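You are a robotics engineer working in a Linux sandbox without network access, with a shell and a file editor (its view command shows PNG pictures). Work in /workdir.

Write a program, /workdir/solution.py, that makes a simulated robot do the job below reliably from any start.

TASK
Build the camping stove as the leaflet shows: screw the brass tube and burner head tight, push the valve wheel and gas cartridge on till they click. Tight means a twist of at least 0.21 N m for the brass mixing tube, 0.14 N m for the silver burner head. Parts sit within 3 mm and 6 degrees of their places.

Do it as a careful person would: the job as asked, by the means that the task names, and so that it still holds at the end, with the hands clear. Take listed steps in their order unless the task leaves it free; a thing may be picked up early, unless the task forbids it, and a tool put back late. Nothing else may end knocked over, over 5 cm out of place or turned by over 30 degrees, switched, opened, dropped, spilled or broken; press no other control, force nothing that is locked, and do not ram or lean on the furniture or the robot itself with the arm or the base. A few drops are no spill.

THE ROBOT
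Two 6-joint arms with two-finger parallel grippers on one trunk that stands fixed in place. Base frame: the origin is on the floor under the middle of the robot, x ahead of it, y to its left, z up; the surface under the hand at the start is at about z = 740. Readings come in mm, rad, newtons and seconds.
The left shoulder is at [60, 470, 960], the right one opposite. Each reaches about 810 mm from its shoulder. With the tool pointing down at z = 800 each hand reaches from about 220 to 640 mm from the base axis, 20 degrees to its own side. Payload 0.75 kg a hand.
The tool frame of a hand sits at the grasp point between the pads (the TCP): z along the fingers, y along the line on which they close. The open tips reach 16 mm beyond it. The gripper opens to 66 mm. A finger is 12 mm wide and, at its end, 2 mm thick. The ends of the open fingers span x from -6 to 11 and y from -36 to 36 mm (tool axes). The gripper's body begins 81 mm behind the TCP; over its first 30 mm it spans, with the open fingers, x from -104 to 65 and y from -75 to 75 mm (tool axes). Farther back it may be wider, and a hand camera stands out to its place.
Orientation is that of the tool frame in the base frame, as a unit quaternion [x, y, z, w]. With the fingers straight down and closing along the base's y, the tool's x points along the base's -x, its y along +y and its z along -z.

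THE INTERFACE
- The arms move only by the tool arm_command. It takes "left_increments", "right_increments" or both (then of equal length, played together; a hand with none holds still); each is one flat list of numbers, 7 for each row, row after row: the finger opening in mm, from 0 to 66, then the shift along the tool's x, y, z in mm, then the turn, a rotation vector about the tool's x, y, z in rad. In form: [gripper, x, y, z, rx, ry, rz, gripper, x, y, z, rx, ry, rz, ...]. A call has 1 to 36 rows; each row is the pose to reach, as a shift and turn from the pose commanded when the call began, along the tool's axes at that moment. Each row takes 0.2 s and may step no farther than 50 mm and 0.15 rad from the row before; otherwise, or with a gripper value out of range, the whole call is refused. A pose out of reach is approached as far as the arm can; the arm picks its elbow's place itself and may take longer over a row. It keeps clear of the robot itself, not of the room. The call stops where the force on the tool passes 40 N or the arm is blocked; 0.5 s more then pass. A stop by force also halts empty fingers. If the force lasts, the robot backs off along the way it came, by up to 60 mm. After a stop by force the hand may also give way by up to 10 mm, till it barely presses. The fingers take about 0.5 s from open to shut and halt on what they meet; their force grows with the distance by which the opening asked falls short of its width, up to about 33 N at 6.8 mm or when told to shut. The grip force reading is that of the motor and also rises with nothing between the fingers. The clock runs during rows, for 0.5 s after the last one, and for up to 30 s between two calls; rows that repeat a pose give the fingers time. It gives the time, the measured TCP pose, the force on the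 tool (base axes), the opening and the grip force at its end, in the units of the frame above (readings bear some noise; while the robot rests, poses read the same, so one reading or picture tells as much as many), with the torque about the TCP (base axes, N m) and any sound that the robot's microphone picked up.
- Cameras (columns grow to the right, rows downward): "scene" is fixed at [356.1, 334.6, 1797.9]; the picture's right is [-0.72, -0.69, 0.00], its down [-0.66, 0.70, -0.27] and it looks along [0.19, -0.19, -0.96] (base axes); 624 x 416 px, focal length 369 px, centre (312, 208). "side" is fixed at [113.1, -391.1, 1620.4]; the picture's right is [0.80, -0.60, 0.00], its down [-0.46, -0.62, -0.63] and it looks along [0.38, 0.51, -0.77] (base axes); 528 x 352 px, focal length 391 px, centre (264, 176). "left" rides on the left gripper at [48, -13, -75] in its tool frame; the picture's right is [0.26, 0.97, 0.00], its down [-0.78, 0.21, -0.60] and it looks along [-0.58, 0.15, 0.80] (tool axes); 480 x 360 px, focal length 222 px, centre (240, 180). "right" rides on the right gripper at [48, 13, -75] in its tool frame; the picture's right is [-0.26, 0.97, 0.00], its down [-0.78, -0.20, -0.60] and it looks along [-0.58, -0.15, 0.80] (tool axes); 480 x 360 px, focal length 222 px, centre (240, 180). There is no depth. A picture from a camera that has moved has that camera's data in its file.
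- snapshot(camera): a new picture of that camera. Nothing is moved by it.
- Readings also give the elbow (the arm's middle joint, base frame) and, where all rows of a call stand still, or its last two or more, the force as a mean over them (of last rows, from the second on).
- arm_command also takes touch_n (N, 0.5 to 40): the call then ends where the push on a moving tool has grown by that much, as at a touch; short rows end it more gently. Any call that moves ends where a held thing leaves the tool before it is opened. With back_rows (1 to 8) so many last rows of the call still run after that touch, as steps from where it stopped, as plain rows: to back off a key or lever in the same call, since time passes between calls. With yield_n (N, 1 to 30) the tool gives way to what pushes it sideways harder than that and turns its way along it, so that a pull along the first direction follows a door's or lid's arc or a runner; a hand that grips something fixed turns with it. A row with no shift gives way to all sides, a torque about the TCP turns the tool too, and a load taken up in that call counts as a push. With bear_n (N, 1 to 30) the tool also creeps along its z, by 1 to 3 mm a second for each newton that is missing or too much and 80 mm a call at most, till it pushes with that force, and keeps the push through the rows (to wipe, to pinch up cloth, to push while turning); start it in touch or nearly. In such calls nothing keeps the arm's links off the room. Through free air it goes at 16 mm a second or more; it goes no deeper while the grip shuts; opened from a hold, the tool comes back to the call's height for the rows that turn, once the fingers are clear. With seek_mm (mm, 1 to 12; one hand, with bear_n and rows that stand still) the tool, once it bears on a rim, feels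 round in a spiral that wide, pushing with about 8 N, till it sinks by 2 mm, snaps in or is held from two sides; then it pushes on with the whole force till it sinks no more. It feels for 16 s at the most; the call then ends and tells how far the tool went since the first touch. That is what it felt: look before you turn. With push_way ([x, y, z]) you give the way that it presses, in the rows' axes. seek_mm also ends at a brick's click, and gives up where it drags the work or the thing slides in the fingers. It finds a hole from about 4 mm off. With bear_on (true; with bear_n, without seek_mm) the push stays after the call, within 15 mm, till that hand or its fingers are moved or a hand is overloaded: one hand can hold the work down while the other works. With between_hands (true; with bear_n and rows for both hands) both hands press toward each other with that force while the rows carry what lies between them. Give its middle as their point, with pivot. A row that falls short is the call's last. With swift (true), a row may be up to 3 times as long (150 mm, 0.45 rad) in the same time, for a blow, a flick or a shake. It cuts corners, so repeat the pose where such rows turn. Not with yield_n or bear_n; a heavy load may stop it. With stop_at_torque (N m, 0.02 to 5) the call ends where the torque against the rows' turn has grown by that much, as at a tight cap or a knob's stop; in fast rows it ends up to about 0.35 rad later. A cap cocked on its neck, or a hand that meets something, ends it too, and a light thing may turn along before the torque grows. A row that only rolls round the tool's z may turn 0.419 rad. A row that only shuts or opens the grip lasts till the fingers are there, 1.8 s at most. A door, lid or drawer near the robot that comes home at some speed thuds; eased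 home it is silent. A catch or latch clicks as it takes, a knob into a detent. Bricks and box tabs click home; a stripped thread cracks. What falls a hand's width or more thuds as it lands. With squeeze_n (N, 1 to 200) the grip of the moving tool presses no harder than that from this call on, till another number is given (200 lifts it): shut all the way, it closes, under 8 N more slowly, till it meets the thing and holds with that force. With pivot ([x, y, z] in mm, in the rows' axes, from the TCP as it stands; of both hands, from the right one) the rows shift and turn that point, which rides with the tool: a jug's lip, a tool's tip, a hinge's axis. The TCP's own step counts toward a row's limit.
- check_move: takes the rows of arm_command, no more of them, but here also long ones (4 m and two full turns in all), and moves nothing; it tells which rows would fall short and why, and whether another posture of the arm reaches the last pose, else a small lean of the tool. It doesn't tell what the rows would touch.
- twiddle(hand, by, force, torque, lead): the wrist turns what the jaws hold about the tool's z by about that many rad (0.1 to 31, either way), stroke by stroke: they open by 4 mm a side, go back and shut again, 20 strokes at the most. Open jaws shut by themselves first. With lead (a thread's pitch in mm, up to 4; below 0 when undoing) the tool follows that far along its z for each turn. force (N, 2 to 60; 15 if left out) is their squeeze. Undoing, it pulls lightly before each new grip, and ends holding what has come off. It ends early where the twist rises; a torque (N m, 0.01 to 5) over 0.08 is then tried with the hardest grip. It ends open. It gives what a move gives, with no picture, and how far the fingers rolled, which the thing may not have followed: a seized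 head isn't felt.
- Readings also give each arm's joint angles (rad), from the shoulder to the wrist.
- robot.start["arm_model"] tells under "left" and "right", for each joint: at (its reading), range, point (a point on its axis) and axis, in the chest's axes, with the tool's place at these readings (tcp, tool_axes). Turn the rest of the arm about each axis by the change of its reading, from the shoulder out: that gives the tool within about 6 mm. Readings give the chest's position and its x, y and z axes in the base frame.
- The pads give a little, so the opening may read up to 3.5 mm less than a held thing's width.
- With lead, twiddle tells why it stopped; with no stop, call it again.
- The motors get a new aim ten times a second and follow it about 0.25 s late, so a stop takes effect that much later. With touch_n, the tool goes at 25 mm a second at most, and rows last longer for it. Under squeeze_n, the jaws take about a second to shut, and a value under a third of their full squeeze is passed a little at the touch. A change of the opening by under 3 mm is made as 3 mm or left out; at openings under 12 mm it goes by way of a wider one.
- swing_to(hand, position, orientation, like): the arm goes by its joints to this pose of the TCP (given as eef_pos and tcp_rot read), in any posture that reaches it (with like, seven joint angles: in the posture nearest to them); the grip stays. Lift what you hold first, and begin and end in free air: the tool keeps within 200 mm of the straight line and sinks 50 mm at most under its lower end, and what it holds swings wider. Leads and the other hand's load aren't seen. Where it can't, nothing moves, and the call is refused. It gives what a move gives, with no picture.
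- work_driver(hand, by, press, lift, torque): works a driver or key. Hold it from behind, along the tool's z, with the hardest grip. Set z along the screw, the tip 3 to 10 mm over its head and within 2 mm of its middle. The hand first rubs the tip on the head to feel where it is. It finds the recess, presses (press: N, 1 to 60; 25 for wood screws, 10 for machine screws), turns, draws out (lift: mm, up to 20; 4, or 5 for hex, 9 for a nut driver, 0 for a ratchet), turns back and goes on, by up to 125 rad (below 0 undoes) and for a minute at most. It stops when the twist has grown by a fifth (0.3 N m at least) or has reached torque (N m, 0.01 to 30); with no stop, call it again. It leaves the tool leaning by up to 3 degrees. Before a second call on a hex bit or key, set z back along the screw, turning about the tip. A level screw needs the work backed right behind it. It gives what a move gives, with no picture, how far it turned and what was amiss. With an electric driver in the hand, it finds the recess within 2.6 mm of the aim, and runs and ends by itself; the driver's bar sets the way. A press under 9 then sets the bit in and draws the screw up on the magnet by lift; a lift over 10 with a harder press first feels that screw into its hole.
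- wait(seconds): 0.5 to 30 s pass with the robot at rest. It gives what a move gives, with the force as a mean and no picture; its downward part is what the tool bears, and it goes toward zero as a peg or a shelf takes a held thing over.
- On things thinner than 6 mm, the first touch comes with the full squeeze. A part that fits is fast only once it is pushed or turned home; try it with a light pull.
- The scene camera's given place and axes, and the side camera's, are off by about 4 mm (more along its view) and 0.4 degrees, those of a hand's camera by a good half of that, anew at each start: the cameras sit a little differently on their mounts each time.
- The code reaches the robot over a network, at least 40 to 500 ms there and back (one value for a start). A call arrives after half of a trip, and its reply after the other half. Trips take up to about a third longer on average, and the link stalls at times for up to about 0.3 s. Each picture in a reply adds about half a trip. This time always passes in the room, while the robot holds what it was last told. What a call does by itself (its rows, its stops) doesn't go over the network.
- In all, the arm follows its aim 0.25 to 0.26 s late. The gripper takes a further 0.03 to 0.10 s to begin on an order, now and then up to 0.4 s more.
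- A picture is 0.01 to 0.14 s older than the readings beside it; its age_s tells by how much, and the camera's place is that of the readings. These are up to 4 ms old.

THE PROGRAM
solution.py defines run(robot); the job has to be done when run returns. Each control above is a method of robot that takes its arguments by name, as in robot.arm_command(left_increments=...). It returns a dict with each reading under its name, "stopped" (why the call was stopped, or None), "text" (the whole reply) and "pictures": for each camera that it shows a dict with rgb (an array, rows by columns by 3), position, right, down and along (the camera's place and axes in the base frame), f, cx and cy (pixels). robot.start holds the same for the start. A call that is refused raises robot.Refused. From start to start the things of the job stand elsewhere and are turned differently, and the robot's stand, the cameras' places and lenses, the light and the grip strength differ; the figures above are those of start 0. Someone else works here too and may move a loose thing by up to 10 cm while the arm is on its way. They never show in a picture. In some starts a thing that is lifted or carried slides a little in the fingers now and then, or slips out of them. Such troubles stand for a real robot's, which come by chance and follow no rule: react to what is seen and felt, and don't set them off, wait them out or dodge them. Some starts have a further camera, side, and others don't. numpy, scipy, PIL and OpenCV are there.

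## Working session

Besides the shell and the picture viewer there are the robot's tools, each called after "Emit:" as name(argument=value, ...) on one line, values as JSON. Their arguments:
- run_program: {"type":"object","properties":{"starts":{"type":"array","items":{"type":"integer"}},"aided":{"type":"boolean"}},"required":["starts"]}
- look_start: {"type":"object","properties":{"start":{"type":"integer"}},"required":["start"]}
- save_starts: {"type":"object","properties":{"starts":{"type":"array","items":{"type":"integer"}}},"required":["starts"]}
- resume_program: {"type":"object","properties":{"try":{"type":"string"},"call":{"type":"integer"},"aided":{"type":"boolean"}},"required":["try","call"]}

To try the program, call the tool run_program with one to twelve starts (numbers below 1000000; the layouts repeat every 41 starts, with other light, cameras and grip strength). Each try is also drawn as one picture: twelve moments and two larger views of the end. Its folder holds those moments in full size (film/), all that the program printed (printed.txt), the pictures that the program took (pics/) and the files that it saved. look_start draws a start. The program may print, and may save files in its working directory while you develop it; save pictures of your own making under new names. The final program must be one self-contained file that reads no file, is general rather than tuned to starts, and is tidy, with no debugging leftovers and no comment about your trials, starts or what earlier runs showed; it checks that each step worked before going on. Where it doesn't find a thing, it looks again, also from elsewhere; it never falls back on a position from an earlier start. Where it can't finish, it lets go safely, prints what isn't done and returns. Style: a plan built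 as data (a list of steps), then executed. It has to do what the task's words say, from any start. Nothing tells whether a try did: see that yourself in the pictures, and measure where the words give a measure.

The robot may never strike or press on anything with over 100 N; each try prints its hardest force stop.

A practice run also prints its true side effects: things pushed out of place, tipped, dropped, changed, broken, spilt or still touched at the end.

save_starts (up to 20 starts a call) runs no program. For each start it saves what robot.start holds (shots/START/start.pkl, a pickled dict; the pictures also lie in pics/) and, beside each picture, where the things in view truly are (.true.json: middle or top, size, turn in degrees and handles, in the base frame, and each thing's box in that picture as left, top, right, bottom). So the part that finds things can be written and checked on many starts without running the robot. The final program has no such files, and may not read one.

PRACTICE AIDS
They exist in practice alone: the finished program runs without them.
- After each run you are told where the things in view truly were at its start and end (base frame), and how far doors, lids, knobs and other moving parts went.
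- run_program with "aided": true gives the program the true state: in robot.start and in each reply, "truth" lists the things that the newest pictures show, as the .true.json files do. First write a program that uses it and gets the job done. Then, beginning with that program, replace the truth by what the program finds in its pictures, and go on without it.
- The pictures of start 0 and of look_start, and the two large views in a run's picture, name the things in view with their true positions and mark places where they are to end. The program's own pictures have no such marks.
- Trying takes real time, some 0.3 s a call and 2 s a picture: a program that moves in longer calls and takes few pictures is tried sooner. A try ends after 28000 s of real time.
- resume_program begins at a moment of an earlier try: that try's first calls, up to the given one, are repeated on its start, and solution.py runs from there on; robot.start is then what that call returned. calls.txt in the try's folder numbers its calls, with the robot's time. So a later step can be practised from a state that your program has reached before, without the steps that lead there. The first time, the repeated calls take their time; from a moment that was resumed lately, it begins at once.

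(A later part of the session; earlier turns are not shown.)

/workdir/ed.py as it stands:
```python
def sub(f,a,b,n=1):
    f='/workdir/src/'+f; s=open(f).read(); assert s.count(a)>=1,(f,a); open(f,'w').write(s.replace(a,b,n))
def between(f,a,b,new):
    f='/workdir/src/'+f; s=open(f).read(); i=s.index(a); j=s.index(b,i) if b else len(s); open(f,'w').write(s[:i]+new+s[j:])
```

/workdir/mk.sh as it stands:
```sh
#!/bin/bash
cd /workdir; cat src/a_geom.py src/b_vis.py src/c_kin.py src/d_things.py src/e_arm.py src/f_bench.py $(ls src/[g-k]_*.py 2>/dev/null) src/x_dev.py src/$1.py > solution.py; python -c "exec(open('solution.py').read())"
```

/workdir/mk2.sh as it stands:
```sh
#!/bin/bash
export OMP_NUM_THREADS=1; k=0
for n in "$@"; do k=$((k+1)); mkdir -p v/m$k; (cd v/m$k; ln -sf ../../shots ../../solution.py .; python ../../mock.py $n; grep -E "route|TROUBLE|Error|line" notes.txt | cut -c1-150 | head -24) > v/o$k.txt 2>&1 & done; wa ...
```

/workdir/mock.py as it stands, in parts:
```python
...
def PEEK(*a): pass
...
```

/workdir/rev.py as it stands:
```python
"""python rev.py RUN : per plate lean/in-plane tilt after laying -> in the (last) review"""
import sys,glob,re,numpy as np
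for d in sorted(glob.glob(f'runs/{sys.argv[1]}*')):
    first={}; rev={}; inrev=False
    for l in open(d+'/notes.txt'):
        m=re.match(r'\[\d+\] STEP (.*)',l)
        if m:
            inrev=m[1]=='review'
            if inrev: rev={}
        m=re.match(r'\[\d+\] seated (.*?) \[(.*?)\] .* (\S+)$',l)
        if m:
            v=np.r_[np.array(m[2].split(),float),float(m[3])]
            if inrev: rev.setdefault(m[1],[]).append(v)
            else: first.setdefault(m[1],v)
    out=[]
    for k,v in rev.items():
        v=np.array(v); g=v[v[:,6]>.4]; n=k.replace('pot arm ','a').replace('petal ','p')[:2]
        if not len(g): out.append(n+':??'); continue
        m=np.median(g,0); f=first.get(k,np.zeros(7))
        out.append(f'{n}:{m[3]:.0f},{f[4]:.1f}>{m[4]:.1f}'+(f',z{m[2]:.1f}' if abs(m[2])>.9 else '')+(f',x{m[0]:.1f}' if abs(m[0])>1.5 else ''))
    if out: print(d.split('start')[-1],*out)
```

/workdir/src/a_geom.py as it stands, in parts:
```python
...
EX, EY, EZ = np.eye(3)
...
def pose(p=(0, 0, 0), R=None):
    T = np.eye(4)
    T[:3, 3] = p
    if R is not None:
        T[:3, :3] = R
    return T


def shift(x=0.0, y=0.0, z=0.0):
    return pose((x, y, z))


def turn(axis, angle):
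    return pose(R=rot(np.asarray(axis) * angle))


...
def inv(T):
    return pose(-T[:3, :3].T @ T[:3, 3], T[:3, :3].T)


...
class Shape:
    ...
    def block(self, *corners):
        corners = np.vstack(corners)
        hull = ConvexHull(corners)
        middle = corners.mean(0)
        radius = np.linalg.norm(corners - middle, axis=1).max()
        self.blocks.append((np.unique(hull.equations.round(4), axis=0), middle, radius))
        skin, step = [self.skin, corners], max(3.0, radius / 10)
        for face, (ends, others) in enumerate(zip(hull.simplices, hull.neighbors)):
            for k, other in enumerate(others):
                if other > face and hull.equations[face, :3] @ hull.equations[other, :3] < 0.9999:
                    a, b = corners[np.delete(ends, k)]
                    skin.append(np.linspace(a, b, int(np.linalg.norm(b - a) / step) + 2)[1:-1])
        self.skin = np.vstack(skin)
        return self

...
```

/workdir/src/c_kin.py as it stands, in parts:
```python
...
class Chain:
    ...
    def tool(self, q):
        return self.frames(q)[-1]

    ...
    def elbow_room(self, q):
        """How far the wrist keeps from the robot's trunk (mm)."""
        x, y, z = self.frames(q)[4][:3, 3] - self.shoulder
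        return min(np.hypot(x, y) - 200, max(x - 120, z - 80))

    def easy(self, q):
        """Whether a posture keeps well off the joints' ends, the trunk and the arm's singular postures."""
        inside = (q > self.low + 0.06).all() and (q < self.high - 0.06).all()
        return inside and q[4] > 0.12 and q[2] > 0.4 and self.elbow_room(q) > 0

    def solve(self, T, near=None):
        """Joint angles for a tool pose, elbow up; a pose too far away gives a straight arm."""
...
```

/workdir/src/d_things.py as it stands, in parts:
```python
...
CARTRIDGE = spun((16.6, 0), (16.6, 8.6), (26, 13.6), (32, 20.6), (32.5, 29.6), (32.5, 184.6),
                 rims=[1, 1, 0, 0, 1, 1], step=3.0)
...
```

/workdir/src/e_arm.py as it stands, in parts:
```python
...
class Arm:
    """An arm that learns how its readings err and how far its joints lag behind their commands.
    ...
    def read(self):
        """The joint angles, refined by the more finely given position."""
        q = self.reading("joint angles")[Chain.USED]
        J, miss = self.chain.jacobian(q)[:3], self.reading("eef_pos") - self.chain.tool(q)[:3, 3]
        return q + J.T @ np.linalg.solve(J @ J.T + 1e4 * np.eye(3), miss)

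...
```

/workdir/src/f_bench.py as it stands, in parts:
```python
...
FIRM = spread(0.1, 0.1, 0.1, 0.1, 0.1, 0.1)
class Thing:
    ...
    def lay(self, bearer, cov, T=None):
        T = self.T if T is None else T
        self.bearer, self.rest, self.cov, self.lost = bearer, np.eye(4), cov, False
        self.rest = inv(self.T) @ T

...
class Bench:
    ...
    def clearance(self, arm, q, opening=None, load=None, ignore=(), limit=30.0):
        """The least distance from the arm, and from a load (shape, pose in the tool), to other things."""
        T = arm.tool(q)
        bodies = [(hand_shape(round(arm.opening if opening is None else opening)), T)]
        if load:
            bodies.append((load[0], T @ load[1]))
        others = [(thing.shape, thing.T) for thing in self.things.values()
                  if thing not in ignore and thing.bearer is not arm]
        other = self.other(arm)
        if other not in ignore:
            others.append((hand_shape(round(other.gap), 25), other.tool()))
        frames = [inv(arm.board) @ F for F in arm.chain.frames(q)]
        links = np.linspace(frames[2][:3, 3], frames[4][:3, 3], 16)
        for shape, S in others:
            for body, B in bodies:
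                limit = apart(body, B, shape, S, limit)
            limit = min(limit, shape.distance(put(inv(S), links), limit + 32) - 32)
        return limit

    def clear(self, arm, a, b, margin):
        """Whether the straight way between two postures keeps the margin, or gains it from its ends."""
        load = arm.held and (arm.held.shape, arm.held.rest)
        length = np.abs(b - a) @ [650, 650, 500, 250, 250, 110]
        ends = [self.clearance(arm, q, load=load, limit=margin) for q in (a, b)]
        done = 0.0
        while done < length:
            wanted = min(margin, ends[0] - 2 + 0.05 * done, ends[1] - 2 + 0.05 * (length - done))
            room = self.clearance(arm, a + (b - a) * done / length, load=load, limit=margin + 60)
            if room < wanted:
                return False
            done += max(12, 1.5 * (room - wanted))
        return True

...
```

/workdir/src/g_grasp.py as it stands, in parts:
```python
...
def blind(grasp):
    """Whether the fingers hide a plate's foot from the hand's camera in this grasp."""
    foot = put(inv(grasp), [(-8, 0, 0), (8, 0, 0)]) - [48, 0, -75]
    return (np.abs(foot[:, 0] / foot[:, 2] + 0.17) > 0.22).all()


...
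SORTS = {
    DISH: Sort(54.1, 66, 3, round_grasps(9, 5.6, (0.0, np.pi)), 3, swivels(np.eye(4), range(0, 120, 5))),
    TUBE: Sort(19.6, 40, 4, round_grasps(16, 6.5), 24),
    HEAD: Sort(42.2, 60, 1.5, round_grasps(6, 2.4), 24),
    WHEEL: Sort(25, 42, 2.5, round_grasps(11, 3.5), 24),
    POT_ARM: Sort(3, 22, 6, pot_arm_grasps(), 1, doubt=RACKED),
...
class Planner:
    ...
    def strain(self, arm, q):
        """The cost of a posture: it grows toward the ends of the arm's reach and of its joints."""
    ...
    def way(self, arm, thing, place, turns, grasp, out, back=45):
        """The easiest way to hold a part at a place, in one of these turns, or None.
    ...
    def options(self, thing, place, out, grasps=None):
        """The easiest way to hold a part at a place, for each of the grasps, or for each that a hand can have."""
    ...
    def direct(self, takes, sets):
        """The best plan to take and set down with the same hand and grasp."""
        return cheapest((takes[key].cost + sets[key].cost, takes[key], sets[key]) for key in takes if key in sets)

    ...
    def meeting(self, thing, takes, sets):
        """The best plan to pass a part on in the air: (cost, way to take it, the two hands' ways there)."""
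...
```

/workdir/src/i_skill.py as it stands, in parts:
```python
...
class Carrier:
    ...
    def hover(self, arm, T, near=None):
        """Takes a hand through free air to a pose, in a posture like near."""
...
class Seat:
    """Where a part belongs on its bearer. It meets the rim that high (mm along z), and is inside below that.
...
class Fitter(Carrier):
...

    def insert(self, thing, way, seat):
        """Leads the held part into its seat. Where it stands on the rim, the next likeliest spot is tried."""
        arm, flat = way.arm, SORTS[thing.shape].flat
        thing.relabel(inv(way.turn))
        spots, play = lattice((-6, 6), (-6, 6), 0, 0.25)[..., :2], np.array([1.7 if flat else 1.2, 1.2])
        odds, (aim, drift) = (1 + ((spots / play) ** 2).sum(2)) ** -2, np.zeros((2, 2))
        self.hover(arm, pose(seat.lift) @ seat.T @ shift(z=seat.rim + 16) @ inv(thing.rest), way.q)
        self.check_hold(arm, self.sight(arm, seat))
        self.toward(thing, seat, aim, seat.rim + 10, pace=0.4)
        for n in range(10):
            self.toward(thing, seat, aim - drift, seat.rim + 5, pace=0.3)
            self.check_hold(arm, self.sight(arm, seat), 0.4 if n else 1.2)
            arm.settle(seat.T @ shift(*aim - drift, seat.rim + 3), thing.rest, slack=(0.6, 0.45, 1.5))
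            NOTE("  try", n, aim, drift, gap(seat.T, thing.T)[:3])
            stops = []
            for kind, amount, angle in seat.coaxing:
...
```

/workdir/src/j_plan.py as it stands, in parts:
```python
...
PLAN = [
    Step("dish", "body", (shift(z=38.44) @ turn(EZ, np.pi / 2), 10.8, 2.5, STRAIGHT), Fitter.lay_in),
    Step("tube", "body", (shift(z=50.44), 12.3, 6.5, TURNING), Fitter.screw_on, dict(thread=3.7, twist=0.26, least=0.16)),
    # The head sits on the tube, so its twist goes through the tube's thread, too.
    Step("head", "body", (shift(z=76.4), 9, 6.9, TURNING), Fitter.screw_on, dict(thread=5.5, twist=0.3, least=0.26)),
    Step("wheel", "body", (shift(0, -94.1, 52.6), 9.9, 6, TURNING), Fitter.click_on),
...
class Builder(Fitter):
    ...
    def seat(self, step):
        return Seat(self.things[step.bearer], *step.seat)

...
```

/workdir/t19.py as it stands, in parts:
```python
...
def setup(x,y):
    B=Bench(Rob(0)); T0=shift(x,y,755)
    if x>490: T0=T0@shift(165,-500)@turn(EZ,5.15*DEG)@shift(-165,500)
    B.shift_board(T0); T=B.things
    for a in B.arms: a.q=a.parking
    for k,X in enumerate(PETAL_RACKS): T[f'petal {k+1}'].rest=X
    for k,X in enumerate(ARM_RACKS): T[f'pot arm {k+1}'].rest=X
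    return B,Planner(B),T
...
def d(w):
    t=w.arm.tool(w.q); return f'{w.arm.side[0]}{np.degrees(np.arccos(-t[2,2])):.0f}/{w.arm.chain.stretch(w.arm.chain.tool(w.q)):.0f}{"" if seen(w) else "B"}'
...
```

```bash
cd /workdir; cat > t23.py <<'E'
exec(open('t19.py').read().split("if __name__")[0])
for a in sys.argv[1:]:
    B,P,T=setup(*eval(a)); print(a)
    for st in PLAN:
        t=T[st.part]; S=Seat(T[st.bearer],*st.seat); s=''
        if SORTS[t.shape].flat or t.shape is CARTRIDGE:
            takes=P.takes(t); sets=P.options(t,S.T,S.out)
            for w in sets.values(): w.cost+=2.5*(SORTS[t.shape].flat and blind(w.grasp))
            c,first,w=P.direct(takes,sets)
            if takes and sets and SORTS[t.shape].flat and c>3+sum(min(w.cost for w in ws.values()) for ws in(takes,sets)):
                r,f,m=P.meeting(t,takes,sets)
                if r+1<c: w=[w for w in sets.values() if w.arm is m[1].arm and w.grasp is m[1].grasp][0]
            arm=w.arm; t.bearer,t.rest,arm.held=arm,inv(w.grasp),t; out=[]
            for h in (8,16,30,45,60):
                q=arm.solve(pose(S.lift)@S.T@shift(z=S.rim+h)@w.turn@w.grasp,w.q)
                out.append('--' if q is None else '%.0f'%B.clearance(arm,q,SORTS[t.shape].width,(t.shape,t.rest),limit=40))
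            arm.held=None; t.lay(S.bearer,FIRM,S.T); o2=[]
            for h in (15,45,90):
                q=arm.solve(w.T@w.grasp@shift(z=-h),w.q); o2.append('--' if q is None else '%.0f'%B.clearance(arm,q,SORTS[t.shape].opening,limit=40))
            print('  ',st.part,d(w),'in',*out,'| out',*o2,'room %.0f'%arm.chain.elbow_room(w.q),w.q)
        t.lay(S.bearer,FIRM,S.T)
E
export OMP_NUM_THREADS=1; python t23.py 458,0 > v/o1.txt 2>&1 & python t23.py 558,150 > v/o2.txt 2>&1; wait; cat v/o1.txt v/o2.txt;  grep -B6 -A3 "no free" v/m2/notes.txt | cut -c1-100
```

```text
458,0
   pot arm 1 l30/561 in 8 2 2 11 26 | out 9 11 40 room 224 [ 0.91  0.87  0.97 -0.26  0.83  0.51]
   pot arm 2 l10/565 in 8 10 10 11 26 | out 9 15 40 room 278 [0.78 0.85 0.93 0.13 1.24 2.31]
   pot arm 3 r70/406 in 8 2 2 11 26 | out 9 10 39 room 74 [ 1.07  0.69  1.87 -2.35  0.75  2.71]
   petal 1 r34/474 in 5 6 8 12 18 | out 9 23 40 room 234 [ 0.72  0.6   1.54  0.35  0.45 -0.  ]
   petal 2 l34/581 in 5 6 8 12 -- | out 6 10 40 room 130 [ 1.12  0.99  0.77 -0.57  1.14  0.7 ]
   petal 3 l20/521 in 5 6 8 12 18 | out 9 16 40 room 156 [ 1.01  0.71  1.26 -0.2   0.87 -0.48]
   petal 4 l17/500 in 5 6 8 12 18 | out 9 18 40 room 214 [ 0.83  0.63  1.39  0.09  0.83 -1.84]
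   petal 5 l52/582 in 5 6 8 12 -- | out 9 24 40 room 381 [ 0.53  1.08  0.76  0.96  1.18 -1.23]
   petal 6 l20/558 in 5 6 8 12 18 | out 9 16 40 room 310 [0.68 0.85 1.   0.3  1.09 0.07]
   cartridge r10/448B in 8 16 23 23 23 | out 1 9 40 room 243 [ 0.62  0.58  1.68 -0.15  0.75 -0.85]
558,150
   pot arm 1 l20/543 in 8 2 2 11 26 | out 9 13 40 room 307 [ 0.65  0.77  1.12 -0.09  0.92  0.26]
   pot arm 2 l0/546 in 8 10 10 11 26 | out 9 18 40 room 330 [ 0.58  0.76  1.09 -0.    1.29  2.24]
   pot arm 3 l10/553 in 8 2 2 11 26 | out 9 15 40 room 269 [ 0.78  0.79  1.04 -0.18  1.28 -1.7 ]
   petal 1 r52/560 in 5 6 8 12 18 | out 9 23 40 room 251 [0.85 0.97 0.98 0.02 0.28 0.35]
   petal 2 l20/576 in 5 6 8 12 18 | out 9 16 40 room 252 [ 0.86  0.94  0.83 -0.35  1.35  0.47]
   petal 3 l20/461 in 5 6 8 12 18 | out 9 16 40 room 209 [ 0.76  0.52  1.61 -0.16  0.69 -0.64]
   petal 4 l20/445 in 5 6 8 12 18 | out 9 16 40 room 236 [ 0.62  0.47  1.69 -0.12  0.65  1.34]
   petal 5 l43/585 in 5 6 8 -- -- | out 9 12 40 room 384 [ 0.34  1.06  0.72  0.77  1.35 -1.21]
   petal 6 l20/525 in 5 6 8 12 18 | out 9 16 40 room 320 [ 0.42  0.72  1.24  0.35  1.03 -0.14]
   cartridge r25/516B in 8 16 23 23 23 | out 2 13 40 room 289 [ 0.65  0.79  1.3   0.07  0.62 -1.1 ]
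[662]   try 0 [0. 0.] [0. 0.] [ 0.1  -0.07 15.94]
[663]   toward [0. 0.] 5 -> [ 0.09 -0.09  4.95  0.   -0.01  0.01] [-0.9  0.5 -0.4]
[665]   push 5 -> [  7.23   3.1  -10.41  -0.44  -2.59  -0.8 ] [-0.9  0.5 -0.4]
[670] judged pot arm 3 [0. 0. 0. 0. 0. 0.] 1
[670] STEP petal 1
[670] relay 2.51 direct inf
[670] TROUBLE there is no free way for the right hand
[675] STEP petal 1
[675] relay 2.51 direct inf
[699] pick left petal 1 gap 0.8 off [-0.11 -0.09  0.03  0.   -0.02  0.01]
```

```bash
cd /workdir; cat > p.py <<'E'
from ed import *
between('a_geom.py','''        self.blocks.append((np.unique''','''        self.skin = np.vstack(skin)''','''        planes, skin, step = list(hull.equations), [self.skin, corners], max(3.0, radius / 10)
        for face, (ends, others) in enumerate(zip(hull.simplices, hull.neighbors)):
            for k, other in enumerate(others):
                one, two = hull.equations[[face, other]]
                if other > face and one[:3] @ two[:3] < 0.9999:
                    a, b = corners[np.delete(ends, k)]
                    skin.append(np.linspace(a, b, int(np.linalg.norm(b - a) / step) + 2)[1:-1])
                    if one[:3] @ two[:3] < -0.5:  # a plane across a sharp edge keeps distances true
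                        planes.append((one + two) / np.linalg.norm((one + two)[:3]))
        self.blocks.append((np.unique(np.round(planes, 4), axis=0), middle, radius))
''')
sub('f_bench.py','''        T = arm.tool(q)
        near = [arm.solve(S, q) for far in (50, 100) for S in (T @ shift(z=-far), shift(z=far) @ T)]
''','''        T = arm.tool(q)
        ways = [-T[:3, 2], EZ] + ([(T @ arm.held.rest)[:3, 2]] if arm.held else [])
        near = [arm.solve(pose(way * far) @ T, q) for far in (30, 55, 100) for way in ways]
''')
sub('f_bench.py','''wanted = min(margin, ends[0] - 2 + 0.05 * done, ends[1] - 2 + 0.05 * (length - done))''','''wanted = min(margin, *(end - 2 + 0.06 * max(0, far - 60) for end, far in zip(ends, (done, length - done))))''')
E
python p.py; ./mk.sh e14; export OMP_NUM_THREADS=1; (python t22.py 558,150 558,200 508,150 458,0 > v/o1.txt 2>&1 & python t22.py 458,200 408,0 508,0 558,50 > v/o2.txt 2>&1; wait); cat v/o1.txt v/o2.txt; REDO=123456 ./mk2.sh 39 10
```

```text
558,150 l20/543:0.3 l0/546:0.2 l10/553:0.2[set slow] l30/431>r52/560:4.1[give slow](9, 4) l20/576:0.6[set slow] l20/461:0.1(0, 11)[set slow] l20/445:0.1(1, 11) l43/585:4.7 l20/525:0.1 r33/573B>r25/516B:4.8
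<string>:17: RuntimeWarning: invalid value encountered in arccos
558,200 l10/551:0.1 lnan/521:0.1 l0/531:0.1 l10/469>r71/571:7.1[give slow](12, 0) l20/539:0.1[set slow] l20/428:0.1(1, 14)[set slow] l20/418:0.1(1, 11) l34/588:3.6 l17/543:0.1 r41/586B>r36/524B:7.0
508,150 l10/540:0.1 l0/506:0.2 l0/525:0.1[set slow] l40/366B>r43/552:2.9[give slow] l20/545:0.2[set slow] l20/427:0.1(0, 14)[set slow] l20/406:0.1(1, 10) l26/581:1.3 l17/517:0.0 r25/572B>r25/491B:2.4
458,0 l30/561:1.0 l10/565:0.4 l30/272>r70/406:5.3 l50/439B>r34/474:2.5 l34/581:3.2[set slow] l20/521:0.1(0, 11)[set slow] l17/500:0.1(0, 11) l52/582:5.1[set slow] l20/558:0.3(1, 8) r10/532B>r10/448B:0.2
458,200 l0/532:0.0 l0/468:0.1 l0/474:0.1 l26/574:0.8[set slow] l17/513:0.0[set slow] l20/370:0.1(1, 14)[set slow] l20/364:0.1(0, 13) l26/559:0.6 l17/496:0.0 r31/573B>r31/500B:2.6
408,0 l20/564:1.1 l10/531:0.2 l10/588:1.7[set slow] l50/411B>r34/438:2.7[give slow](5, 4) l34/571:2.2[set slow] l20/497:0.1(2, 9)[set slow] l17/468:0.1(0, 11) l43/569:2.5 l20/520:0.1 r10/487B>r10/408B:0.1
508,0 l30/581:1.8 l20/553:0.5 l30/284>r70/385:6.4 l50/460B>r34/477:2.4 l50/426B>r34/552:2.9(5, 4) l20/547:0.2[set slow] l17/515:0.1(0, 11) l52/586:4.5 l20/563:0.3 r10/552B>r10/457B:0.5
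558,50 l30/575:1.2 l20/559:0.8 l30/287>r70/454:5.0 l40/469B>r43/516:2.6 l34/593:4.9 l20/534:0.1[set slow] l17/514:0.1(0, 11) l61/586:6.6[set slow] l20/573:0.5(1, 11) r25/569B>r25/472B:2.4
The stove is built.
start 39 calls 473 pics 135 robot s 1379 cpu 104
[275] route 1 9
[889] route 0 11
[944] route 1 11
The stove is built.
start 10 calls 455 pics 133 robot s 1299 cpu 109
[233] route 5 4
[765] route 0 11
[807] route 0 11
[869] route 1 8
```

```bash
cd /workdir; cat > p.py <<'E'
from ed import *
sub('i_skill.py','''        self.hover(arm, pose(seat.lift) @ seat.T @ shift(z=seat.rim + 16) @ inv(thing.rest), way.q)
''','''        self.hover(arm, self.gate(thing, way, seat), way.q)
''')
sub('i_skill.py','''    def insert(self''','''    def gate(self, thing, way, seat):
        """The tool's pose from which the held part goes straight toward its seat; as far out as is easy."""
        arm = way.arm
        for far in (60, 45, 30, 16):
            T = pose(seat.lift) @ seat.T @ shift(z=seat.rim + far) @ inv(thing.rest)
            q = arm.solve(T, way.q)
            if q is not None and self.planner.strain(arm, q) < self.planner.strain(arm, way.q) + 1 \\
                    and self.bench.clearance(arm, q, load=(thing.shape, thing.rest)) > 7:
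                break
        return T

    def insert(self''')
E
python p.py; ./mk.sh e14; REDO=3 ./mk2.sh 1 25
```

```text
The stove is built.
start 1 calls 416 pics 122 robot s 1151 cpu 92
[755] route 0 13
[770] route 10 0
[852] route 9 3
[881] route 0 10
Trying again: the cartridge doesn't click.
The stove is built.
start 25 calls 358 pics 111 robot s 994 cpu 91
[578] route 5 4
[690] route 0 11
[852] TROUBLE the cartridge doesn't click
```

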